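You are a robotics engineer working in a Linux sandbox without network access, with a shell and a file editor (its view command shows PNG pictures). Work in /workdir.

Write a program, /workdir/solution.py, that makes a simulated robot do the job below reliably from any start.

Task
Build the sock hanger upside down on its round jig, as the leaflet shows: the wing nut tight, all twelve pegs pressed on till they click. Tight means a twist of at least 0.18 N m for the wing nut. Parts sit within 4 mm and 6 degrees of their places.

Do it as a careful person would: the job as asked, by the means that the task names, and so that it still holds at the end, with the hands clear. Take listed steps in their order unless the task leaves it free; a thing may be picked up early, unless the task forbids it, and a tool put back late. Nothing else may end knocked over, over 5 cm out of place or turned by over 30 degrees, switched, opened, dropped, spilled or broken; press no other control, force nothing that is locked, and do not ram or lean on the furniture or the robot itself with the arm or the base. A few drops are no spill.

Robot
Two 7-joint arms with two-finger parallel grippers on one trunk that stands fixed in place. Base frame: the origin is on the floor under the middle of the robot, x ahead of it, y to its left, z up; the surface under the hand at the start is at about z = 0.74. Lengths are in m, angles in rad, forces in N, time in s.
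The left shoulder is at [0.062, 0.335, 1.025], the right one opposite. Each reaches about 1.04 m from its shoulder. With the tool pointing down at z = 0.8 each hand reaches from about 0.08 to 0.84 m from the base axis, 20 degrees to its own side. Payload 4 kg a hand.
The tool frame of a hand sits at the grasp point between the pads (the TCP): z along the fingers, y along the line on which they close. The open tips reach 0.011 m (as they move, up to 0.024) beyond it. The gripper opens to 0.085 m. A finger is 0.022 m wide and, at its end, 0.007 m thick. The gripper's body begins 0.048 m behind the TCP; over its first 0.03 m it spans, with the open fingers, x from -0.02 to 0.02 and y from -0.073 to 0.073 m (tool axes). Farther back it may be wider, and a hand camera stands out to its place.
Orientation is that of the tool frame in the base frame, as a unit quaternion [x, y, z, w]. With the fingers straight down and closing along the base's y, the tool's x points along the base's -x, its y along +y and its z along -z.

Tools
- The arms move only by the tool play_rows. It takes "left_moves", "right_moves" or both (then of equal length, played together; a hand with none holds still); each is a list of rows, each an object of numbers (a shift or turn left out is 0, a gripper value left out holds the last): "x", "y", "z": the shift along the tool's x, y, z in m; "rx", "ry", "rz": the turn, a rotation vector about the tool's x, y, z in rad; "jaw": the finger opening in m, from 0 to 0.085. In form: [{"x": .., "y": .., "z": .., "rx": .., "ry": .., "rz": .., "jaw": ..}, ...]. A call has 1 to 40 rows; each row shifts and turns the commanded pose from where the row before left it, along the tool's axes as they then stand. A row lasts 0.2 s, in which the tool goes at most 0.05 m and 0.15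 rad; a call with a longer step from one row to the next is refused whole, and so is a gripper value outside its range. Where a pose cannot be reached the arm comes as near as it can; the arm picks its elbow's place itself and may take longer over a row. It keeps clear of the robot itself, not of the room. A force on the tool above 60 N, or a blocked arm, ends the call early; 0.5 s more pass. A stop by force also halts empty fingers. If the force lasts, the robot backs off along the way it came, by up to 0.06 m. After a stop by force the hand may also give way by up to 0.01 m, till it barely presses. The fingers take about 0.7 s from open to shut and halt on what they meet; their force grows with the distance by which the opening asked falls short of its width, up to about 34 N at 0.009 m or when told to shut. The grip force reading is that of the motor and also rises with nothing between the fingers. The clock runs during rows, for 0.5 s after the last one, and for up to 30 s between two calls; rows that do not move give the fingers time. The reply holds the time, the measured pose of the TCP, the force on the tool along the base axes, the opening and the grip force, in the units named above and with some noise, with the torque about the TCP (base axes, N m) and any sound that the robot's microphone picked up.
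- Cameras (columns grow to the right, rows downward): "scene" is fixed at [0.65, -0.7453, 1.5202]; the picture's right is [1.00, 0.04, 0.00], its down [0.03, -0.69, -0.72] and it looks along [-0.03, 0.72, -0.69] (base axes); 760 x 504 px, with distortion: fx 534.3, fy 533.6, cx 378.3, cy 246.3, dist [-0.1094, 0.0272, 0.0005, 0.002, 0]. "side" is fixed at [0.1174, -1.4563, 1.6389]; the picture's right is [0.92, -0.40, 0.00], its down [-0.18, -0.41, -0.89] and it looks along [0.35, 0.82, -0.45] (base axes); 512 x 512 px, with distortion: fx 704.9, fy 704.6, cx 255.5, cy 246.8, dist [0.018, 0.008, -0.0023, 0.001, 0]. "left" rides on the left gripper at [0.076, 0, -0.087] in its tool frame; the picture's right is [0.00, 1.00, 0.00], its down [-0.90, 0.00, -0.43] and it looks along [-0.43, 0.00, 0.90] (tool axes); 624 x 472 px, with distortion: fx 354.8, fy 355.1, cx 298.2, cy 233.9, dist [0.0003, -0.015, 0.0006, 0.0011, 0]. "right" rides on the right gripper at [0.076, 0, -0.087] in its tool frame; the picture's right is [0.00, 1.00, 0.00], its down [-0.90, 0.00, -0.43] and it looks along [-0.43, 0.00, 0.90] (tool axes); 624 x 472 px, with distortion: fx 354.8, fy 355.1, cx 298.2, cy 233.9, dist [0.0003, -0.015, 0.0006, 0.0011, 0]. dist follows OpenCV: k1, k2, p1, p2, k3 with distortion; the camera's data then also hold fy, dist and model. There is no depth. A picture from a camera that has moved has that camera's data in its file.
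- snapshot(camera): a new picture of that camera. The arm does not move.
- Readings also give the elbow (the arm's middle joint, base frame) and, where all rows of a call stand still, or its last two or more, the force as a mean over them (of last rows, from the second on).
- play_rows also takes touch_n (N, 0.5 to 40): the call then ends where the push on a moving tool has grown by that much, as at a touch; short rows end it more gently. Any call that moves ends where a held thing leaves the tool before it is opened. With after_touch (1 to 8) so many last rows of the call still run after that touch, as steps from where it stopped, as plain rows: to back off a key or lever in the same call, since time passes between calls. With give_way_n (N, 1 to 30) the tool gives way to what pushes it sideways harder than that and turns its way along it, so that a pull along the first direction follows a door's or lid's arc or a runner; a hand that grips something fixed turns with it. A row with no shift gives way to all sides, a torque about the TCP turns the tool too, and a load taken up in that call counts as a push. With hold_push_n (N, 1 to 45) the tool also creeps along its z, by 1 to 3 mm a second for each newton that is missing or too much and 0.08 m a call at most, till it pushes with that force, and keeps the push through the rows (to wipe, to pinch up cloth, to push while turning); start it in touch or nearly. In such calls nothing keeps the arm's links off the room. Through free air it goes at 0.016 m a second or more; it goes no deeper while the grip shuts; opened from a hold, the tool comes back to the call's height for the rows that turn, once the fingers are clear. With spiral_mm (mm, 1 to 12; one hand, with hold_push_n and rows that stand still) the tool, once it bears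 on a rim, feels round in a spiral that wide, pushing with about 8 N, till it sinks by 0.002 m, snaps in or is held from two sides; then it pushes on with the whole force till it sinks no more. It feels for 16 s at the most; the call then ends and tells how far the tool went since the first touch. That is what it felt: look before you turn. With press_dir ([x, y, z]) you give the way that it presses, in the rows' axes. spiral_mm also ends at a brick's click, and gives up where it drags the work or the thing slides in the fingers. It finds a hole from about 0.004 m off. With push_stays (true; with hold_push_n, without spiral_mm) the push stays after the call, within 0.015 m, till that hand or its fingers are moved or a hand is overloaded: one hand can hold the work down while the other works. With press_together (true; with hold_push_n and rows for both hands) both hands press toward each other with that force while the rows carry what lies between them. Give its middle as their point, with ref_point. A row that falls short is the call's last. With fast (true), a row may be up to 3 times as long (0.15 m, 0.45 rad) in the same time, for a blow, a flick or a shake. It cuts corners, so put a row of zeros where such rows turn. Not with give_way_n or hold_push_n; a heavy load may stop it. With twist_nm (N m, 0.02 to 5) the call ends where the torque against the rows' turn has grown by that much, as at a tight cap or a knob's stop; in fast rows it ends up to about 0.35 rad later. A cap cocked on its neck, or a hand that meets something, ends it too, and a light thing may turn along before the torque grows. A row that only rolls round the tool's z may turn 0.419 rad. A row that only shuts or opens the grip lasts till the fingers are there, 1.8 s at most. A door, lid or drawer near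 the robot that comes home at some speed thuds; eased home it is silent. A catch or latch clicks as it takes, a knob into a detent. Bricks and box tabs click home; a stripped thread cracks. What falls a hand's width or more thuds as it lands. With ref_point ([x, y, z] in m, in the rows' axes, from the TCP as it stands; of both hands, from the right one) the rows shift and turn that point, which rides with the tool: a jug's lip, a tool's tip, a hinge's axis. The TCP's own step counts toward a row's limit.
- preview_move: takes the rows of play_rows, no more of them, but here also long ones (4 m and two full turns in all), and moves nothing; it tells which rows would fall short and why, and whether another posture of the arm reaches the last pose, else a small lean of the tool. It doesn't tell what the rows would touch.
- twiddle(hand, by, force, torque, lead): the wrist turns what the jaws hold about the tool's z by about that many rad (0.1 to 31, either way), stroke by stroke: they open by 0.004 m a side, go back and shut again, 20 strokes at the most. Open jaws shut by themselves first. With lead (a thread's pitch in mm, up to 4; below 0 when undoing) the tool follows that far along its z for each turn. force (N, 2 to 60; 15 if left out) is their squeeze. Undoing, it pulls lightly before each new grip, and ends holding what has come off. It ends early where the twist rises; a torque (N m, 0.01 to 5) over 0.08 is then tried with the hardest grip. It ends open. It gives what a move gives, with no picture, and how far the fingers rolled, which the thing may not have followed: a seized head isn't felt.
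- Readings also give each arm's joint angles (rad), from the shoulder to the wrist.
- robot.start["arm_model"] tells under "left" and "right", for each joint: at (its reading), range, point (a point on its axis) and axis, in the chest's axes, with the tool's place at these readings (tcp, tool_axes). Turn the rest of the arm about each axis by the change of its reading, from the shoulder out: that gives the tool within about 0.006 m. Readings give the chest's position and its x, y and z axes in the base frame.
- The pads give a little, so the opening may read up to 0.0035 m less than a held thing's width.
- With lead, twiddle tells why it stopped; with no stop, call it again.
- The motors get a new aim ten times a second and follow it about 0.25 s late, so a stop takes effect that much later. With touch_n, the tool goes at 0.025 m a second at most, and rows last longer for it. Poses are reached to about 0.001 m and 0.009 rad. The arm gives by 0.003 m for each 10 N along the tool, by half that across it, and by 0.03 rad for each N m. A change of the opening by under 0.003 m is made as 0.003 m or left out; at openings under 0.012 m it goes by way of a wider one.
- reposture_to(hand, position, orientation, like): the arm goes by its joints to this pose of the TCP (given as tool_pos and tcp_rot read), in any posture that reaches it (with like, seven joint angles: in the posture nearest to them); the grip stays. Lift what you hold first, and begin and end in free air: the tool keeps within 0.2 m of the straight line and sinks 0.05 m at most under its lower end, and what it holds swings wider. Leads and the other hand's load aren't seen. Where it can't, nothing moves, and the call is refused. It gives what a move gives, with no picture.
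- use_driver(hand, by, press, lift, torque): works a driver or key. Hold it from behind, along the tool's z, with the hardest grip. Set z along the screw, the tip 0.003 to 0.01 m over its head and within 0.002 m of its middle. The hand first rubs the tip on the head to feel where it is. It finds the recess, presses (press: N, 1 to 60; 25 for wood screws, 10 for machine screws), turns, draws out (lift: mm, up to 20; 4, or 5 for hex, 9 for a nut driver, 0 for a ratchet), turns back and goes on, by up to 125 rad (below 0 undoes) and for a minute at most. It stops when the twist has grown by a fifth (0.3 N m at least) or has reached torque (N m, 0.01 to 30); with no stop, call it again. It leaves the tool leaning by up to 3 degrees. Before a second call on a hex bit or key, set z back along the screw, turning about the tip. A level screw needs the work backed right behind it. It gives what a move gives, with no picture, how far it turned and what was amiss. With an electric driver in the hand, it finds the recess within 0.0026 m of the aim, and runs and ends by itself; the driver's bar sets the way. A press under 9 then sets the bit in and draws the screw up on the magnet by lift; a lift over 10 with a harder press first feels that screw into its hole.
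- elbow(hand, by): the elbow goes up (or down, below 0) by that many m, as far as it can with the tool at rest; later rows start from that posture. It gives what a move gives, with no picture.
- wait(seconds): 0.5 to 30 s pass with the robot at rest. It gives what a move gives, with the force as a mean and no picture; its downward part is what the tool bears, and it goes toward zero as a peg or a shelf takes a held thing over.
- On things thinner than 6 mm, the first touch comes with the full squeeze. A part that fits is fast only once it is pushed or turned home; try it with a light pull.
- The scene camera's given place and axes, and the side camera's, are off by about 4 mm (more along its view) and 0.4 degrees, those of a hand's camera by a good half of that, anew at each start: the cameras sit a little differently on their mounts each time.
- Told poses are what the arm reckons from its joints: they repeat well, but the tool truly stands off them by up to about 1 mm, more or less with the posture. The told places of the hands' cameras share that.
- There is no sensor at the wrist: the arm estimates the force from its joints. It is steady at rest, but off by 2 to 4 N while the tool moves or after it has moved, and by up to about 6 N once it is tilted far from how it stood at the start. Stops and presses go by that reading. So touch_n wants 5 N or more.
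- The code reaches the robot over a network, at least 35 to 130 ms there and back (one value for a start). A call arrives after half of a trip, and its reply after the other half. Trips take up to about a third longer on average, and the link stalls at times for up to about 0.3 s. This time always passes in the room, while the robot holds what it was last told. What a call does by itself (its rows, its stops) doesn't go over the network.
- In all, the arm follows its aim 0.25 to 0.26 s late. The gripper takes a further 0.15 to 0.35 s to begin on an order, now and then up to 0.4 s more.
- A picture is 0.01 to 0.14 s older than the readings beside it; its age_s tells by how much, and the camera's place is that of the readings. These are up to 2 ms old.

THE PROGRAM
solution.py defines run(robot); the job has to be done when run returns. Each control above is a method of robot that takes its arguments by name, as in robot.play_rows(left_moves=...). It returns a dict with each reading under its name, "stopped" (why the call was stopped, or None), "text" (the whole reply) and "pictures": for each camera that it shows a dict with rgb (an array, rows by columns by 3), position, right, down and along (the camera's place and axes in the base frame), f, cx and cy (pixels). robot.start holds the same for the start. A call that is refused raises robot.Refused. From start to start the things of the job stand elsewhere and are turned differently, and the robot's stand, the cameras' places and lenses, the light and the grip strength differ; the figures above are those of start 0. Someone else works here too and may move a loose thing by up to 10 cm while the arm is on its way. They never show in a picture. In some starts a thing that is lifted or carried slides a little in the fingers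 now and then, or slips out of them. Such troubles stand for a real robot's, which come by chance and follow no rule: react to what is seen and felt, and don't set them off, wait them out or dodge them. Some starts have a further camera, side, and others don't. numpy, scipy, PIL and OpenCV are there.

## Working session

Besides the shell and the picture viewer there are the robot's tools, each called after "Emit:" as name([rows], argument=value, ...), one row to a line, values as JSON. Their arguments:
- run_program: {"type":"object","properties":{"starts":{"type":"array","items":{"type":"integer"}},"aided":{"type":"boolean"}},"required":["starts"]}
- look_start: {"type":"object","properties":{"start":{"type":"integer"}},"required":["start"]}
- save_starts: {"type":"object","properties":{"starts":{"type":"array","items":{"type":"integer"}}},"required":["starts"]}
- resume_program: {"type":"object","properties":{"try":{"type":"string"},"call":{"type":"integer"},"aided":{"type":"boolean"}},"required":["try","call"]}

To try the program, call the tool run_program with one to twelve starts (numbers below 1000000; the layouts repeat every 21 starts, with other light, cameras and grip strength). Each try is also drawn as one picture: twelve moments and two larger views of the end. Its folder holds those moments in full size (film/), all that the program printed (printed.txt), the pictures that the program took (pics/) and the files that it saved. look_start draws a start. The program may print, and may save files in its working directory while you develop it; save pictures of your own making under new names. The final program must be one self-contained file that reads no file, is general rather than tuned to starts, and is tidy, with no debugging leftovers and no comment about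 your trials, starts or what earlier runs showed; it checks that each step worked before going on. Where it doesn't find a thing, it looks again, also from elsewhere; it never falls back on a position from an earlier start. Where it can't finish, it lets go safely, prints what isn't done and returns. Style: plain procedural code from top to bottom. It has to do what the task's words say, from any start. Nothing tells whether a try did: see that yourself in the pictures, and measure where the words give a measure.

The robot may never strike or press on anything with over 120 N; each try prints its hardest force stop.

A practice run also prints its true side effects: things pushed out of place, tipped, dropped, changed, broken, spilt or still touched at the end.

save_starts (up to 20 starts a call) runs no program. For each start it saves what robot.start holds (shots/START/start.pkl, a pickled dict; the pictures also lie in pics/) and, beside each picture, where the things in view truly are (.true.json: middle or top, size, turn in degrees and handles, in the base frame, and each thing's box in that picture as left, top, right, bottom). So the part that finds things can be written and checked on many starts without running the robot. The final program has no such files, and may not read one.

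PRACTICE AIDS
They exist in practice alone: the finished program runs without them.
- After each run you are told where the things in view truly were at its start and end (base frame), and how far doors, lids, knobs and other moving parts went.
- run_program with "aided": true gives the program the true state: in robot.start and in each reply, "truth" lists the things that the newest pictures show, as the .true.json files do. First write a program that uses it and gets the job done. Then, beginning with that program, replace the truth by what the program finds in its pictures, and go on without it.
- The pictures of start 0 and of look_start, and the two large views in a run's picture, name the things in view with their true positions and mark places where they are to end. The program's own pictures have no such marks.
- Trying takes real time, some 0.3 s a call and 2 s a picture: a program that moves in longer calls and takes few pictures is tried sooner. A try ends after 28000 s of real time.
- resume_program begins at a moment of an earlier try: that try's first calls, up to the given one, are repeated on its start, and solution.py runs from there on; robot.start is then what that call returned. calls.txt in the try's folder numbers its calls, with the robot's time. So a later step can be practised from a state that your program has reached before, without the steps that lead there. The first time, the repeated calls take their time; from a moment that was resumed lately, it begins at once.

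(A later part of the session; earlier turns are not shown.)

```bash
cd /workdir; grep -E "hub |arm  |touch|> (shift|fetch)|loose" runs/008_start0/log.txt | cut -c1-200 | awk 'NR<=16'; echo ...; tail -32 runs/008_start0/log.txt | cut -c1-200; ls runs/008_start0/*.pkl
```

```text
   7 hub [685.3  -0.2 822.5  30.1  -0.3   0. ] mount [-2.7  2.   0.5  0.  -0.1 -0.1]
  12 hub [685.5  -0.7 822.5  30.   -0.3  -0.1] mount [-1.3 -1.3 -1.2 -0.1 -0.  -0.1]
  16 loose [('a', 623, 231, 83, 0.9), ('a', 588, 103, 110, 0.88), ('a', 684, 194, 86, 0.87), ('a', 511, 213, 89, 0.76), ('a', 787, 164, 87, 0.9), ('a', 855, 144, 98, 0.88)]
  16 > fetch left arm
  18   fit#0 v7 arm  [511.5 214.4 739.9  88.4   0.    0. ] d [ 0.4  1.1 -0.1 -0.1 -0.  -0. ] share 0.77
  20     play l 3 [512.9 258.8 771.4  88.4  14.7   0.1] F [1.0, -0.1, 1.1] Mz 0.09 w 31.7 j7 1.101 t 53.1 {'touch_n': 14}  
  25   fit#3 v8 hub  [685.3  -0.7 822.4  29.9  -0.2  -0.1] d [-0.2  0.  -0.1 -0.1  0.1  0. ] share 0.81
  27   fit#6 v9 hub  [685.4  -0.6 822.3  30.1  -0.1  -0.1] d [ 0.1  0.1 -0.1  0.1  0.1 -0.1] share 0.82
  29     play l 3 [742.7 -33.1 849.9 -29.5  15.4   0.3] F [1.3, 2.7, 1.2] Mz -0.07 w 12.8 j7 -2.854 t 71.4 {'touch_n': 14}  
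  30   fit#9 v10 hub  [685.1   0.1 822.3  30.5   0.1  -0.1] d [-0.3  0.7  0.   0.4  0.2 -0.1] share 0.63
  33   fit#10 v11 hub  [684.5   0.  822.4  30.3   0.2  -0.1] d [-0.6 -0.1  0.  -0.2  0.1 -0.1] share 0.73
  33   fit#11 v11 arm  [703.3 -10.1 822.3 -29.3  -0.2  -0. ] d [-0.1  0.2 -0.   0.2 -0.2 -0. ] share 0.50
  33 > fetch left arm
  35   fit#12 v12 arm  [588.5 103.4 740.1 109.8   0.    0. ] d [ 0.3  0.6  0.   0.  -0.   0. ] share 0.82
  37     play l 3 [572.1 149.8 771.2 109.7  -5.    0.1] F [0.7, 1.4, 1.3] Mz -0.08 w 32.0 j7 1.026 t 85.8 {'touch_n': 14}  
  42   fit#15 v13 hub  [685.3  -0.2 822.9  30.5   0.1  -0.2] d [ 0.2 -0.2  0.5 -0.1 -0.1 -0.1] share 0.67
...
 142     play r 9 [ 723.1 -268.9  965.  -175.1  -24.1   -0. ] F [-1.9, 0.4, -0.2] Mz 0.05 w 85.1 j7 -0.098 t 245.1   
 143 loose [('p', 556, -362, 89, 0.88), ('p', 611, -362, -91, 0.87), ('p', 556, -314, 89, 0.86), ('p', 611, -219, 90, 0.86), ('p', 666, -266, 89, 0.85), ('p', 666, -362, -91, 0.84), ('p', 611, -266, 9
 143 > fit_cover right
 143 > fetch right cover
 143 > close_on right cover 
 144     play r 16 [ 759.1 -186.1  811.7  119.4  -10.     0. ] F [-1.0, -0.4, 1.0] Mz -0.01 w 72.4 j7 -1.304 t 250.3   
 145   fit#74 v41 cover  [ 764.8 -194.5  740.     1.     0.     0. ] d [-0.1 -0.3  0.   1.9  0.   0. ] share 0.70
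 146     play r 3 [ 760.6 -187.8  797.6  121.    -9.9    0.1] F [-1.5, 0.1, -0.2] Mz 0.06 w 72.4 j7 -1.279 t 251.8   
 147     play r 3 [ 764.3 -193.7  767.3  121.    -9.9    0.1] F [-0.7, 0.1, 0.5] Mz 0.05 w 72.4 j7 -1.276 t 254.0 {'touch_n': 14}  
 148     play r 3 [ 764.4 -193.5  763.4  121.    -9.9    0.1] F [-0.2, 0.8, 0.7] Mz 0.07 w 72.4 j7 -1.278 t 255.2   
 149     play r 1 [ 764.5 -193.4  763.7  120.9  -10.    -0.1] F [-0.5, 0.7, 3.0] Mz 0.06 w 52.7 j7 -1.276 t 257.1   
 150     play r 10 [ 764.5 -193.7  891.6  120.9  -10.    -0.1] F [-0.7, 0.6, 0.0] Mz 0.0 w 52.7 j7 -1.25 t 259.7   
 150 > line_up right hub
 151     play r 17 [ 684.9    0.2  894.3 -149.3   -9.8    0.6] F [-2.2, -0.5, 0.3] Mz 0.08 w 52.7 j7 -0.002 t 263.7   
 152   fit#75 v42 cover held [686.4   0.5 871.1  90.6   0.5  -1.2] d [-0.3 -0.1 -0.3 -0.1  1.  -0.3] share 0.70
 152   fit#76 v42 cover held [686.3   0.4 870.9  90.6   0.6  -0.3] d [-0.3 -0.  -0.1  0.   0.1 -0. ] share 0.73
 152   fit#77 v42 hub  [687.    1.4 822.9  30.7   0.1  -0.2] d [ 0.5  0.5  0.3  0.4 -0.  -0. ] share 0.58
 153     play r 4 [ 686.1    0.9  885.  -149.4   -9.6   -0.1] F [-0.9, -1.2, 0.9] Mz 0.04 w 52.7 j7 0.002 t 265.3   
 154   fit#78 v43 cover held [687.2   1.6 862.2  90.6   0.2  -0.5] d [ 0.2 -0.1 -0.3 -0.1  0.6 -0.4] share 0.75
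 154   fit#79 v43 cover held [687.1   1.6 861.9  90.6   0.3   0.1] d [ 0.1 -0.1 -0.  -0.   0.1 -0.2] share 0.71
 154   fit#80 v43 hub  [687.1   1.5 822.8  30.7   0.1  -0.2] d [ 0.1  0.  -0.1  0.  -0.  -0. ] share 0.56
 155     play r 4 [ 686.     1.   885.  -149.4   -9.6   -0.1] F [-0.9, -1.2, 0.8] Mz 0.05 w 52.7 j7 0.002 t 266.9   
 156     play r 3 [ 686.     1.2  857.5 -149.4   -9.6    0. ] F [-0.9, -0.4, 2.8] Mz 0.06 w 52.7 j7 -0.002 t 269.1 {'touch_n': 14}  
 157   fit#81 v44 cover held [688.5   2.5 839.8  90.7   0.8   0.7] d [ 2.2  0.1 -5.4 -0.1 -0.8 -0.1] share 0.40
 157   fit#82 v44 cover held [687.6   2.  834.2  90.6   0.2  -0.1] d [ 0.1  0.  -0.   0.   0.1  0. ] share 0.56
 157   fit#83 v44 hub  [686.9   1.2 822.6  30.5   0.1  -0.3] d [-0.2 -0.3 -0.2 -0.2 -0.1 -0. ] share 0.48
 157 > let_go right
 158     play r 1 [ 686.2    1.5  855.8 -149.4   -9.6    0. ] F [0.4, -0.3, 1.0] Mz 0.05 w 72.0 j7 -0.002 t 270.4   
 159     play r 3 [ 681.8   -0.8  885.5 -149.4   -9.6    0. ] F [-1.2, -0.7, 1.8] Mz 0.1 w 72.0 j7 0.0 t 271.6   
 160   fit#84 v45 hub  [687.    1.5 822.5  30.4   0.1  -0.3] d [ 0.1  0.3 -0.1 -0.1 -0.  -0. ] share 0.66
 160   fit#85 v45 cover  [687.5   2.  834.3  89.5   0.3   0. ] d [ 0.5  0.8  0.7 -1.   0.1 -0. ] share 0.55
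 161     play r 17 [ 420.6 -397.4 1054.7 -179.5   -0.    -0.1] F [-0.6, -1.2, 0.8] Mz 0.09 w 84.8 j7 0.208 t 275.9   
runs/008_start0/job_0007_hub.pkl
runs/008_start0/job_0012_hub.pkl
runs/008_start0/job_0023_fetch.pkl
runs/008_start0/job_0040_fetch.pkl
runs/008_start0/job_0057_fetch.pkl
runs/008_start0/job_0074_fetch.pkl
runs/008_start0/job_0101_fetch.pkl
runs/008_start0/job_0128_fetch.pkl
runs/008_start0/job_0138_fit_arms.pkl
runs/008_start0/job_0150_fetch.pkl
runs/008_start0/job_0160_fit_cover.pkl
runs/008_start0/trace.pkl
```

View /workdir/runs/008_start0/film.png

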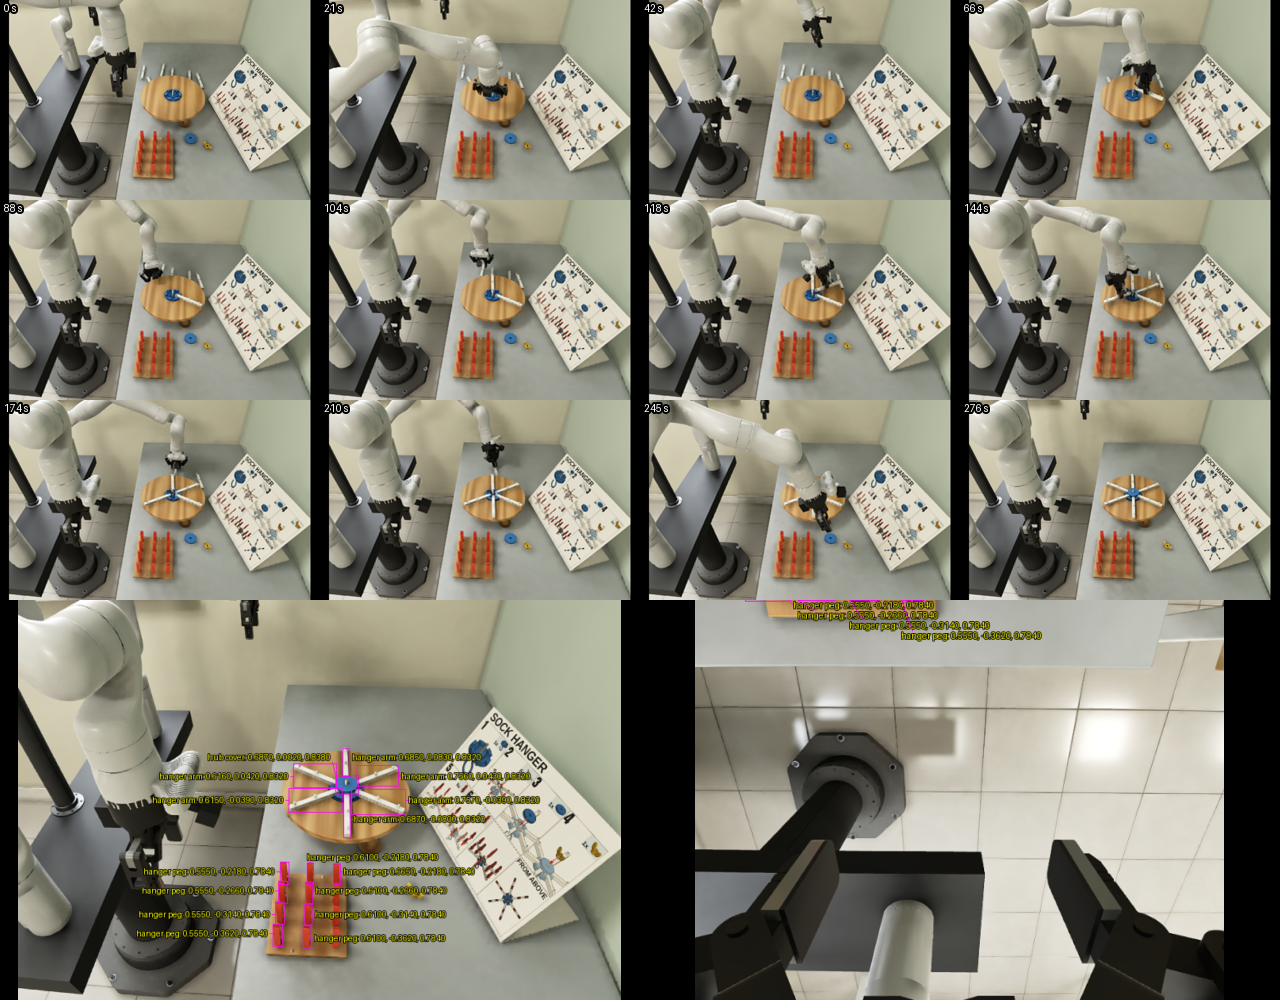

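```bash
cd /workdir && ls && wc -l src/*.py && cat src/a_base.py src/b_models.py
```

```text
build.py
dev.py
eng.py
fit_hub.py
fit_parts.py
fit_tip.py
kin.py
lib0.py
lib1.py
off.py
ov.py
pics
runs
shots
solution.py
src
start0
tmp
tools_view.py
  147 src/a_base.py
  113 src/b_models.py
  216 src/c_vision.py
  123 src/d_motion.py
   89 src/e_find.py
  105 src/f_plan.py
  121 src/g_handle.py
   79 src/h_job.py
   79 src/z_debug.py
 1072 total
"""Builds the sock hanger on its jig: six arms, the cover, the wing nut, then the inner and the outer pegs.

Every part is found in the hand cameras' pictures by fitting its shape to the edges seen there.
Poses are 4 x 4 matrices in the base frame; lengths are in m, except that shapes are drawn in mm.
"""
import functools

import cv2
import numpy as np
from scipy.spatial.transform import Rotation

MM = 0.001
DEG = np.pi / 180
UP = np.array([0.0, 0.0, 1.0])


# ---------------------------------------------------------------- frames

def frame(position=(0, 0, 0), rotvec=(0, 0, 0)):
    pose = np.eye(4)
    pose[:3, :3] = cv2.Rodrigues(np.array(rotvec, float))[0]
    pose[:3, 3] = position
    return pose


def spin(angle):
    return frame(rotvec=(0, 0, angle))


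def raised(pose, height):
    return frame(height * UP) @ pose


def inv(pose):
    back = np.eye(4)
    back[:3, :3] = pose[:3, :3].T
    back[:3, 3] = -pose[:3, :3].T @ pose[:3, 3]
    return back


def apply(pose, points):
    return np.asarray(points, float) @ pose[:3, :3].T + pose[:3, 3]


def rotvec_of(pose):
    return Rotation.from_matrix(pose[:3, :3]).as_rotvec()


def length(vectors):
    return np.linalg.norm(vectors, axis=-1)


def unit(vectors):
    return vectors / np.maximum(length(vectors), 1e-12)[..., None]


def azimuth(vector):
    return np.arctan2(vector[1], vector[0])


def level_way(angle):
    return np.array([np.cos(angle), np.sin(angle), 0.0])


def nearest_turn(angle, wanted, period=2 * np.pi):
    return angle + period * np.round((wanted - angle) / period)


# ---------------------------------------------------------------- shapes

def circle(radius, x=0.0, y=0.0, corners=16):
    angles = 2 * np.pi * np.arange(corners) / corners
    return np.stack([x + radius * np.cos(angles), y + radius * np.sin(angles)], 1)


def turned(outline, angle):
    return np.array(outline, float) @ spin(angle)[:2, :2].T


def loop(outline, z):
    return [(x, y, z) for x, y in list(outline) + [outline[0]]]


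def prism(outline, low, high, top=None):
    return np.array([loop(outline, low)[:-1], loop(outline if top is None else top, high)[:-1]], float)


def box(x0, x1, y0, y1, low, high):
    return prism([(x0, y0), (x1, y0), (x1, y1), (x0, y1)], low, high)


def plate(profile, half_thickness, side=1):
    """A flat solid drawn in the x-z plane, mirrored in x where side is -1."""
    return prism(profile, -half_thickness, half_thickness)[..., [0, 2, 1]] * (side, 1, 1)


def shape(solids=(), lines=()):
    """A body made of convex solids (two rings of corners each) and of lines that show on it."""
    corners, edges, sides, planes, starts, marks = [], [], [], [], [], []
    for solid in solids:
        count, first, face = solid.shape[1], len(corners), len(planes)
        low, high = solid * MM
        normals = np.r_[np.cross(np.roll(low, -1, 0) - high, np.roll(high, -1, 0) - low),
                        [np.cross(ring, np.roll(ring, -1, 0)).sum(0) for ring in (low, high)]]
        anchors = np.r_[low, low[:1], high[:1]]
        normals = unit(normals * np.sign(((anchors - solid.mean((0, 1)) * MM) * normals).sum(1))[:, None])
        starts.append(face)
        planes += list(np.c_[normals, -(normals * anchors).sum(1)])
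        corners += list(low) + list(high)
        for i in range(count):
            j = (i + 1) % count
            edges += [(first + i, first + j), (first + count + i, first + count + j), (first + j, first + count + j)]
            sides += [(face + i, face + count), (face + i, face + count + 1), (face + i, face + j)]
    dots = [np.linspace(corners[a], corners[b], int(length(corners[a] - corners[b]) / (6 * MM)) + 2) for a, b in edges]
    for line in lines:
        marks += [(len(corners) + i, len(corners) + i + 1) for i in range(len(line) - 1)]
        corners += list(np.array(line, float) * MM)
    return {"solids": [solid.reshape(-1, 3) * MM for solid in solids], "corners": np.array(corners),
            "edges": np.array(edges, int).reshape(-1, 2), "sides": np.array(sides, int).reshape(-1, 2),
            "planes": np.array(planes).reshape(-1, 4), "starts": np.array(starts, int),
            "marks": np.array(marks, int).reshape(-1, 2),
            "dots": np.unique(np.concatenate(dots + [np.zeros((0, 3))]).round(5), axis=0)}


def first_hit(body, eye, points):
    """Where the rays from the eye to the points first meet the body, as a share of their length."""
    if not body["solids"] or not len(points):
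        return np.full(len(points), np.inf)
    normals = body["planes"][:, :3]
    rate = (points - eye) @ normals.T
    share = -(normals @ eye + body["planes"][:, 3]) / np.where(np.abs(rate) < 1e-12, 1e-12, rate)
    enter = np.maximum.reduceat(np.where(rate <= -1e-12, share, 0), body["starts"], axis=1)
    leave = np.minimum.reduceat(np.where(rate > -1e-12, share, np.inf), body["starts"], axis=1)
    return np.where(enter < leave, enter, np.inf).min(1)


def gap_between(body, pose, other, other_pose, enough=0.02):
    """The free space between two bodies, counted up to enough; below zero where they overlap."""
    gap = enough
    for solid, dots, relative in ((body, other["dots"], inv(pose) @ other_pose),
                                  (other, body["dots"], inv(other_pose) @ pose)):
        dots = apply(relative, dots)
        dots = dots[((dots > solid["corners"].min(0) - enough) & (dots < solid["corners"].max(0) + enough)).all(1)]
        if len(dots):
            heights = dots @ solid["planes"][:, :3].T + solid["planes"][:, 3]
            gap = min(gap, np.maximum.reduceat(heights, solid["starts"], axis=1).min())
    return gap


# ---------------------------------------------------------------- the hanger's parts and the jig

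JIG_HEIGHT = 82.5 * MM
JIG_RADIUS = 154 * MM
PIN_RADIUS = 21 * MM
BOLT_TOP = 34.9 * MM
ARM_HEIGHT = 11 * MM
STUD_TOP = 20.2 * MM
STUDS = (63.5 * MM, 116 * MM)
COVER_HEIGHT = 9.2 * MM
PEG_HEIGHT = 68 * MM
BOARD_HEIGHT = 10.5 * MM


def hub_shape():
    block = [(28.35, -6.8), (37.3, -12.4), (39.4, 0), (37.3, 12.4), (28.35, 6.8)]
    blocks = [turned(block, (30 + 60 * k) * DEG) for k in range(6)]
    pins = circle(PIN_RADIUS / MM, corners=6)
    solids = [prism(outline, 0, 7.46) for outline in blocks]
    solids += [prism(circle(3, *pin, corners=8), 0, 9.9) for pin in pins] + [prism(circle(4), 0, 33.9)]
    lines = [loop(outline, 7.46) for outline in blocks] + [loop(circle(2.13, *pin, corners=12), 10.9) for pin in pins]
    lines += [loop(circle(3.06, corners=12), 34.9), loop(circle(42.9, corners=48), 0)]
    return shape(solids, lines)


def arm_shape():
    solids = [prism(circle(7.05), 0, 10.9), box(5.9, 129.7, -6.27, 6.27, 0, 10.9)]
    solids += [prism(circle(2.8, x / MM, corners=12), 10.9, 19.9) for x in STUDS]
    return shape(solids, [loop(circle(3.6), 10.3)])


def peg_shape():
    solids = [prism(circle(6.63), 0, 10.5), box(-2, 2, -4.7, 4.7, 10.5, 38)]
    lever = [[(8.64, 12.3), (11.04, 12.6), (6.73, 38.3), (2, 38.3)], [(0, 38.3), (6.73, 38.3), (7.23, 55.3), (0, 55.3)],
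             [(0, 55.3), (7.23, 55.3), (3.83, 66.7), (2.53, 67.3), (0, 64.3)]]
    return shape(solids + [plate(profile, 5.68, side) for profile in lever for side in (-1, 1)])


def nut_shape():
    wing = [(7, 2.4), (16.2, 5.6), (21.8, 14.1), (20.3, 21.8), (14.1, 21.8), (7, 12.8)]
    solids = [prism(circle(8.1, corners=24), 0, 12.4, circle(8.8, corners=24))]
    return shape(solids + [plate(wing, 2.24, side) for side in (-1, 1)], [loop(circle(4.3), 11.7)])


def cover_shape():
    return shape([prism(circle(26.5, corners=48), 0, 9.2)], [loop(circle(4.5), 8.5)])


def excess(rgb, more, less, low, high):
    ratio = (rgb[..., more] - rgb[..., less]) / (rgb[..., more] + rgb[..., less] + 20)
    return np.clip((ratio - low) / (high - low), 0, 1)


def tints(rgb):
    """For each colour of part, a picture that is about 1 higher on such a part than beside it."""
    return {"red": excess(rgb, 0, 1, 0.24, 0.46), "blue": excess(rgb, 2, 0, 0.08, 0.35),
            "yellow": excess(rgb, 1, 2, 0.3, 0.6), "white": np.log(rgb.min(2) + 10) / 0.4}


JIG = shape([prism(circle(JIG_RADIUS / MM, corners=48), -13, 0)])
BOARD_PATCH = shape([box(-28, 28, -28, 28, -10.5, -4)])
HUB = {"name": "hub", "body": hub_shape(), "tint": None, "period": 60 * DEG}
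ARM = {"name": "arm", "body": arm_shape(), "tint": "white", "period": 360 * DEG, "middle": (61 * MM, 0, 5.5 * MM)}
COVER = {"name": "cover", "body": cover_shape(), "tint": "blue", "period": 6 * DEG, "middle": (0, 0, 4.6 * MM)}
NUT = {"name": "wing nut", "body": nut_shape(), "tint": "yellow", "period": 180 * DEG, "middle": (0, 0, 9 * MM)}
PEG = {"name": "peg", "body": peg_shape(), "tint": "red", "period": 180 * DEG, "middle": (0, 0, 34 * MM)}
HUB_DISC = {"name": "hub", "body": shape([prism(circle(41, corners=48), 0, 6)]), "tint": "blue", "period": 6 * DEG,
            "middle": (0, 0, 3 * MM)}


# ---------------------------------------------------------------- the hands

OPEN = 0.085
MOUNT = frame((0.0755, 0, -0.0872), (0, -25.5 * DEG, 0)) @ spin(90 * DEG)


def tip_length(opening):
    """How far the finger tips reach beyond the TCP; they swing on links."""
    return np.sqrt(0.05715 ** 2 - (opening / 2 - 0.0055) ** 2) - 0.03275


def finger_solids(opening):
    inner, tip = opening / 2 / MM, tip_length(opening) / MM
    links = [(inner + 3, tip - 38), (inner + 14, tip - 37), (inner + 33, tip - 44), (68, -70), (7, -84)]
    links = np.array([[(side * (14.5 + 0.085 * (tip - 37 - z)), y, z) for y, z in links] for side in (-1, 1)])
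    finger = [box(-11, 11, inner, inner + 7, tip - 38, tip), box(-9, 9, inner + 7, inner + 13.5, tip - 40, tip - 6), links]
    palm = plate([(-20, -48), (20, -48), (43, -85), (-43, -85)], 16)[..., [1, 0, 2]]
    return [solid * (1, side, 1) for solid in finger for side in (-1, 1)] + [palm]


@functools.lru_cache(maxsize=None)
def hand_shape(opening):
    camera = plate([(35, -127), (77, -116), (99, -106), (89, -83), (64, -93), (35, -115)], 16)
    return shape(finger_solids(opening) + [camera, box(-20, 20, -68, 68, -100, -70), box(-57, -30, -20, 20, -122, -84),
                                           prism(circle(40, corners=12), -260, -100), box(30, 80, -48, 48, -172, -138)])


def pads_shape():
    """The edges of the two wide open pads, as the hand's own camera sees them."""
    lines, tip, root = [], 10.8, -26.6
    for side in (-1, 1):
        face, seam, back = side * 42.55, side * 44.05, side * 49.15
        lines += [[(11, back, tip - 3), (11, back, root + 1)], [(11, seam, tip - 3), (11, seam, root + 1)],
                  [(11, back - 0.7 * side, root), (11, seam + 0.7 * side, root)],
                  [(-11, face, tip - 4), (-11, face, root + 1)], [(8, face, tip), (-8, face, tip)],
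                  [(-11, face + 0.4 * side, root), (-11, face + 2.5 * side, root)],
                  [(10.5, back - side, tip - 2.8), (10.5, face + side, tip - 2.8)]]
    return shape(lines=lines)


PADS = {"name": "pads", "body": pads_shape(), "tint": None}
```

```bash
cd /workdir && cat src/c_vision.py src/d_motion.py
```

```text
# ---------------------------------------------------------------- fitting shapes to pictures

OUTLINE_BIAS = 0.4  # pixels by which blur and glare may move a whole outline in or out


def make_view(picture, hand):
    told = np.eye(4)
    left, _, right = np.linalg.svd(np.array([picture["right"], picture["down"], picture["along"]]).T)
    told[:3, :3], told[:3, 3] = left @ right, picture["position"]
    tool = told @ inv(MOUNT)
    rgb = cv2.GaussianBlur(np.asarray(picture["rgb"], np.float32), (0, 0), 0.6)
    return {"rgb": rgb, "tints": tints(rgb), "tool": tool, "camera": tool @ hand["mount error"] @ MOUNT,
            "focal": np.array([picture["f"], picture.get("fy", picture["f"])]), "centre": (picture["cx"], picture["cy"]),
            "dist": picture.get("dist", np.zeros(5)), "fingers": shape(finger_solids(hand["opening"]))}


def project(view, points):
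    seen = apply(inv(view["camera"]), points)
    flat = np.clip(seen[..., :2] / np.maximum(seen[..., 2:], 1e-3), -1.6, 1.6)
    x, y = flat[..., 0], flat[..., 1]
    k1, k2, p1, p2, k3 = view["dist"]
    r2 = x * x + y * y
    gain = 1 + r2 * (k1 + r2 * (k2 + r2 * k3))
    return np.stack([x * gain + 2 * p1 * x * y + p2 * (r2 + 2 * x * x),
                     y * gain + p1 * (r2 + 2 * y * y) + 2 * p2 * x * y], -1) * view["focal"] + view["centre"]


def sample(image, pixels, border=cv2.BORDER_REPLICATE):
    if not pixels.size:
        return np.zeros(pixels.shape[:-1] + image.shape[2:], np.float32)
    return cv2.remap(image, pixels.astype(np.float32), None, cv2.INTER_LINEAR, borderMode=border)


def visible_edges(view, part, pose, others):
    """Points, 3 pixels apart, on the lines and the outline of a part, with the way across the edge at each."""
    body = part["body"]
    eye = apply(inv(pose), view["camera"][:3, 3])
    facing = body["planes"][:, :3] @ eye + body["planes"][:, 3] > 0
    outline = (facing[body["sides"][:, 0]] != facing[body["sides"][:, 1]]) & (part["tint"] is not None)
    pairs = np.r_[body["edges"][outline], body["marks"]]
    outward = np.r_[body["planes"][body["sides"][outline], :3].sum(1), np.zeros((len(body["marks"]), 3))]
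    pixels = project(view, apply(pose, body["corners"]))
    spans = np.minimum(length(pixels[pairs[:, 0]] - pixels[pairs[:, 1]]), 600)
    ends = np.cumsum(spans)
    at = np.arange(1.5, ends[-1], 3.0)
    which = np.searchsorted(ends, at)
    first, last = body["corners"][pairs[which, 0]], body["corners"][pairs[which, 1]]
    points = last + (first - last) * ((ends[which] - at) / spans[which])[:, None]
    distance = length(points - eye)
    across = unit(np.cross(last - first, points - eye)) * (distance / view["focal"][0])[:, None]
    across *= np.where((across * outward[which]).sum(1) < 0, -1, 1)[:, None]
    on_outline = which < outline.sum()
    free = np.isinf(np.minimum(first_hit(body, eye, points + 0.7 * across), first_hit(body, eye, points + 2.5 * across)))
    keep = np.where(on_outline, free, first_hit(body, eye, points) > 1 - MM / distance)
    for other, other_pose, same_colour in others:
        relative = inv(other_pose) @ pose
        for side in (-3, 3):
            hit = first_hit(other, apply(relative, eye), apply(relative, points[keep] + side * across[keep]))
            keep[keep] = np.isinf(hit) if same_colour else hit > 1 - MM / distance[keep]
    where = project(view, apply(pose, points))
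    normal = project(view, apply(pose, points + across)) - where
    along = unit(project(view, apply(pose, points + 1e-4 * unit(last - first))) - where)
    normal = unit(normal - along * (normal * along).sum(1, keepdims=True))
    keep &= ((where > 4) & (where < np.array(view["rgb"].shape[1::-1]) - 5)).all(1)
    return {"points": points[keep], "where": where[keep], "normal": normal[keep], "outline": on_outline[keep]}


def match_edges(view, part, edges, width):
    """For each edge point, the pixel on the picture's edge that goes with it, and how much that counts."""
    steps = np.arange(-width - 2, width + 2.01, 0.5)
    normal = edges["normal"]
    line = edges["where"][:, None] + steps[None, :, None] * normal[:, None]
    profile = sum(sample(view["rgb"], line + k * normal[:, None, ::-1] * (-1, 1)) for k in (-1, 0, 1)) / 3
    slope = length(profile[:, 2:] - profile[:, :-2]) / np.sqrt(profile.mean((1, 2)) / 120 + 0.05)[:, None]
    if part["tint"]:
        tint = np.pad(sample(view["tints"][part["tint"]], line), ((0, 0), (3, 3)), "edge")
        slope *= np.where(edges["outline"][:, None], np.clip((tint[:, :-8] - tint[:, 8:]) / 0.25, 0, 1), 1)
    middle, steps = slope[:, 1:-1], steps[2:-2]
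    merit = middle / (middle + 25)
    rows = np.arange(len(normal))
    shifts = np.mgrid[-width:width + 1, -width:width + 1].reshape(2, -1).T
    shifts = shifts[length(shifts) <= width]
    votes = merit[rows, np.round((shifts @ normal.T - steps[0]) * 2).astype(int)].sum(1)
    expected = normal @ shifts[np.argmax(votes * (1 - 0.2 * (length(shifts) / width) ** 2))]
    merit *= (middle >= slope[:, :-2]) & (middle >= slope[:, 2:])
    merit *= np.exp(-0.5 * ((steps - expected[:, None]) / (1 + width / 3)) ** 2)
    best = merit.argmax(1)
    before, peak, after = (slope[rows, best + k] for k in range(3))
    offset = steps[best] + 0.25 * np.clip((before - after) / np.minimum(before - 2 * peak + after, -1e-6), -1, 1)
    weight = np.where(merit[rows, best] > 0, np.clip((peak - 4) / 12, 0, 1), 0)
    return edges["where"] + offset[:, None] * normal, weight


def fit(sights, poses_for, spread, widths):
    """Sets unknowns, expected within their spread of zero, so that modelled edges meet those in the pictures.

    Each sight is (view, part, bodies that may hide it); poses_for gives each sight's pose for the unknowns.
    Returns the unknowns and, for each sight, the share of its edges that fit, taken in the worst direction.
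    """
    x = np.zeros(len(spread))
    for width in widths:
        found = []
        for (view, part, others), pose in zip(sights, poses_for(x * spread)):
            edges = visible_edges(view, part, pose, others)
            found.append((view, edges, *match_edges(view, part, edges, width)))
        if not any(len(weight) for *_, weight in found):
            return x * spread, np.zeros(len(sights))

        def misses(unknowns):
            return np.concatenate([((project(view, apply(pose, edges["points"])) - target) * edges["normal"]).sum(1)
                                   for (view, edges, target, _), pose in zip(found, poses_for(unknowns * spread))])

        weight = np.concatenate([weight for *_, weight in found])
        miss = misses(x)
        slopes = np.stack([(misses(x + 0.01 * step) - miss) / 0.01 for step in np.eye(len(x))], 1)
        outlines = np.concatenate([edges["outline"] for _, edges, _, _ in found])
        slopes = np.c_[slopes, OUTLINE_BIAS * outlines]
        trust = weight
        for scale in np.geomspace(width, max(0.35, width / 8), 8):
            change = -np.linalg.solve(slopes.T @ (slopes * trust[:, None]) + np.eye(len(x) + 1),
                                      slopes.T @ (trust * miss) + np.r_[x, 0])
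            trust = weight / (1 + ((miss + slopes @ change) / scale) ** 2)
        x = x + change[:-1]
    good = np.split(weight * (np.abs(miss + slopes @ change) < 1), np.cumsum([len(w) for *_, w in found])[:-1])
    ways = circle(1, corners=24)[:12]
    facing = [(edges["normal"] @ ways.T) ** 2 for _, edges, _, _ in found]
    return x * spread, np.array([(fits @ faces / (faces.sum(0) + 1.5)).min() for fits, faces in zip(good, facing)])


def locate(views, part, pose, spread, others=(), pivot=None, widths=(10, 6, 3, 2, 2)):
    """Refines a part's pose; spread is in mm and degrees about the pivot. Also gives the share of edges that fit."""
    pivot = frame(apply(pose, part.get("middle", (0, 0, 0)))) if pivot is None else pivot

    def poses_for(x):
        return [pivot @ frame(x[:3] * MM, x[3:] * DEG) @ inv(pivot) @ pose] * len(views)

    sights = [(view, part, [(view["fingers"], view["tool"], False), *others]) for view in views]
    x, shares = fit(sights, poses_for, np.array(spread, float), widths)
    return poses_for(x)[0], shares.mean()


# ---------------------------------------------------------------- searching pictures for parts

CELL = 2 * MM


def paint(image, outlines, value):
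    for corners in outlines:
        cv2.fillConvexPoly(image, cv2.convexHull(np.round(corners * 16).astype(np.int32)), value, cv2.LINE_8, 4)
    return image


def footprint(body, pose, size):
    """The body seen from straight above, less its hole, on a grid of 2 * size + 1 cells a side."""
    def cells(points):
        return (apply(pose, points)[:, :2] / CELL + size) * 4 + 1.5

    image = paint(np.zeros((8 * size + 4,) * 2, np.float32), [cells(solid) for solid in body["solids"]], 1)
    if len(body["marks"]) and abs(pose[2, 2]) > 0.9:
        paint(image, [cells(body["corners"][body["marks"][:, 0]])], 0)
    return cv2.resize(image, None, fx=0.25, fy=0.25, interpolation=cv2.INTER_AREA)


def likely_places(view, part, rest, floor, screens):
    """Poses, best first, in which the part's footprint matches its colour; it lies as rest says, on this floor."""
    free = np.ones(view["rgb"].shape[:2], np.float32)
    for body, pose in [(view["fingers"], view["tool"]), *screens]:
        paint(free, [project(view, apply(pose, solid)) for solid in body["solids"]], 0)
    free = cv2.erode(free, np.ones((5, 5), np.uint8))
    eye, axis = view["camera"][:3, 3], view["camera"][:3, 2]
    half = min(0.36, 1.1 * (eye[2] - floor) + 0.04)
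    steps = np.arange(-half, half, CELL)
    grid = np.stack([*np.meshgrid(steps, steps), 0 * np.outer(steps, steps)], -1)
    grid += eye + axis * (floor - eye[2]) / min(axis[2], -0.7) * (1, 1, 0) + UP * (floor - eye[2])
    height = apply(rest, part["body"]["corners"])[:, 2].max()
    layers = [project(view, grid + UP * z) for z in np.arange(7 * MM, max(height - 0.015, 8 * MM), 0.02)]
    known = np.min([sample(free, layer, cv2.BORDER_CONSTANT) for layer in layers], 0)
    tint = np.min([sample(view["tints"][part["tint"]], layer) for layer in layers], 0)
    tint -= tint.mean()
    centred = frame(-apply(rest, part["middle"]) * (1, 1, 0)) @ rest
    size = int(length(apply(centred, part["body"]["corners"])[:, :2]).max() / CELL) + 5
    best, best_turn = np.zeros_like(tint), np.zeros_like(tint)
    period = part["period"] if rest[2, 2] > 0.9 else 2 * np.pi
    for turn in np.arange(0, period - 1e-6, 5 * DEG if size > 25 else 15 * DEG):
        inside = footprint(part["body"], spin(turn) @ centred, size)
        window = cv2.dilate(inside, cv2.getStructuringElement(cv2.MORPH_ELLIPSE, (9, 9)))
        count, total, squares, covered, on_part = (
            cv2.filter2D(image, -1, kernel, borderType=cv2.BORDER_CONSTANT)
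            for image, kernel in ((known, window), (known * tint, window), (known * tint * tint, window),
                                  (known, inside), (known * tint, inside)))
        count = np.maximum(count, 1)
        variance = np.maximum(covered - covered ** 2 / count, 1) * (np.abs(squares - total ** 2 / count) + 0.03 * count)
        match = (on_part - covered * total / count) / np.sqrt(variance) * np.clip(covered / inside.sum() / 0.7, 0, 1)
        best_turn = np.where(match > best, turn, best_turn)
        best = np.maximum(best, match)
    peaks = np.argwhere((best == cv2.dilate(best, np.ones((11, 11), np.uint8))) & (best > 0.45))
    return [frame(grid[i, j]) @ spin(best_turn[i, j]) @ centred for i, j in sorted(peaks, key=lambda p: -best[tuple(p)])]


def search(view, part, rest, floor, screens):
    """The parts of this kind that the view shows lying as rest says on this floor: (pose, share of edges that fit)."""
    middle, others = frame(part["middle"]), [(body, pose, False) for body, pose in screens]
    if part is ARM:
        tries = [frame((slide, 0, 0)) for slide in (-7 * MM, 0, 7 * MM)]
    elif part is PEG and rest[2, 2] > 0.9:
        tries = [spin(turn * DEG) for turn in range(0, 180, 30)]
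    else:
        tries = [np.eye(4)]
    found = []
    for place in likely_places(view, part, rest, floor, screens)[:20]:
        fits = [locate([view], part, place @ middle @ change @ inv(middle), (3, 3, 0.3, 0.2, 0.2, 10), others,
                       widths=(5, 3, 2, 2)) for change in tries]
        found.append(max(fits, key=lambda result: result[1]))
    return found


# ---------------------------------------------------------------- moving a hand

DOWNWARD = np.diag([-1.0, 1.0, -1.0, 1.0])
WRIST = (0, 0, -0.3095)
EASY_REACH, FULL_REACH = 0.724, 0.7315


class Stuck(Exception):
    """The job cannot go on."""


def hand_pose(position, yaw, pitch=0.0):
    """Fingers down, the camera looking along yaw; a positive pitch leans the wrist to the camera's side."""
    return frame(position, (0, 0, yaw)) @ frame(rotvec=(0, -pitch, 0)) @ DOWNWARD


def split(pose):
    """A tool pose as six numbers that blend well: position, lean about x and y, and yaw."""
    lean = unit(np.cross(UP, -pose[:3, 2])) * np.arccos(np.clip(-pose[2, 2], -1, 1))
    return np.r_[pose[:3, 3], lean[:2], azimuth((frame(rotvec=-lean) @ pose @ DOWNWARD)[:3, 0])]


def join(numbers):
    return frame(numbers[:3], (*numbers[3:5], 0)) @ spin(numbers[5]) @ DOWNWARD


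def blend(start, goal, turn=None, step=0.04):
    """Poses from start to goal, a row apart; turn is the change of yaw, the short way if left out."""
    first, last = split(start), split(goal)
    last[5] = nearest_turn(last[5], first[5] + (turn or 0))
    change = last - first
    count = int(max(length(change[:3]) / step, (length(change[3:5]) + abs(change[5])) / 0.14)) + 1
    return [join(first + change * k / count) for k in range(1, count + 1)]


def stretch(hand, pose):
    return length(apply(pose, WRIST) - hand["shoulder"])


def bearing(hand, pose):
    return azimuth(apply(pose, WRIST) - hand["shoulder"])


def within_reach(hand, pose):
    """The pose, drawn level toward the shoulder as far as the arm needs."""
    out = apply(pose, WRIST) - hand["shoulder"]
    spare = np.sqrt(max(FULL_REACH ** 2 - out[2] ** 2, 0.04)) - length(out[:2])
    return frame(min(spare, 0) * level_way(azimuth(out))) @ pose


def take_readings(job, reply):
    for name in ("left", "right"):
        job[name].update(pose=frame(reply[name + "_tool_pos"], Rotation.from_quat(reply[name + "_tcp_rot"]).as_rotvec()),
                         opening=reply[name + "_opening"], roll=reply[name + "_joint angles"][6],
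                         force=np.array(reply[name + "_force"]))
    return reply


def play(job, hand, rows, **options):
    for start in range(0, len(rows), 40):
        reply = take_readings(job, job["robot"].play_rows(**{hand["name"] + "_moves": rows[start:start + 40]}, **options))
        if reply["stopped"]:
            break
    return reply


def rows_through(start, poses, step=0.045):
    rows = []
    for goal in poses:
        for pose in blend(start, goal, step=step):
            change = inv(start) @ pose
            rows.append(dict(zip(("x", "y", "z", "rx", "ry", "rz"), np.r_[change[:3, 3], rotvec_of(change)].tolist())))
            start = pose
    return rows


def move(job, hand, *poses, jaw=None, step=0.045, **options):
    """Takes the tool through the poses and lets it come to rest."""
    rows = rows_through(hand["pose"], poses, step) + [{"x": 0.0}] * 2
    if jaw is not None:
        rows[0]["jaw"] = jaw
    return play(job, hand, rows, **options)


def set_jaw(job, hand, opening):
    return play(job, hand, [{"jaw": opening}])


def carry_lift(job, pose, load):
    """How far the tool has to rise for the fingers and their load to pass over everything."""
    points = [(x, y, 0.025) for x in (-0.012, 0.012) for y in (-0.05, 0.05)]
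    if load:
        points = np.r_[points, apply(inv(load["grasp"]), load["part"]["body"]["corners"])]
    return max(0.0, job["ceiling"] - apply(pose, points)[:, 2].min())


def travel(job, hand, goal, jaw=None):
    """Goes up, across and down to the goal, turning the way that the last joint's range allows."""
    start, load = hand["pose"], hand["load"]
    yaw = nearest_turn(split(start)[5], bearing(hand, start) + np.pi + hand["roll sense"] * hand["roll"])
    turn = nearest_turn(split(goal)[5], bearing(hand, goal) + np.pi) - yaw
    start, end = (raised(pose, carry_lift(job, pose, load)) for pose in (start, goal))
    across = [within_reach(hand, raised(pose, carry_lift(job, pose, load))) for pose in [start] + blend(start, end, turn)]
    return move(job, hand, *across, within_reach(hand, goal), jaw=jaw)


def park(job, hand):
    travel(job, hand, hand_pose(hand["shoulder"] * (1, 1.2, 1) + (0.36, 0, 0.03), np.pi), jaw=OPEN)


def look(job, hand):
    view = make_view(job["robot"].snapshot(camera=hand["name"])["pictures"][hand["name"]], hand)
    hand["pose"] = view["tool"]
    return view


def look_from(job, hand, target, distance, swing=0.0, pitch=-22 * DEG):
    """A picture with the target in the part of the view that the fingers leave free."""
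    pose = hand_pose(target, azimuth(hand["shoulder"] - target) + swing, pitch)
    travel(job, hand, pose @ frame(-MOUNT[:3, 3] - distance * np.array([-0.24, 0, 0.97])), jaw=OPEN)
    return look(job, hand)
```

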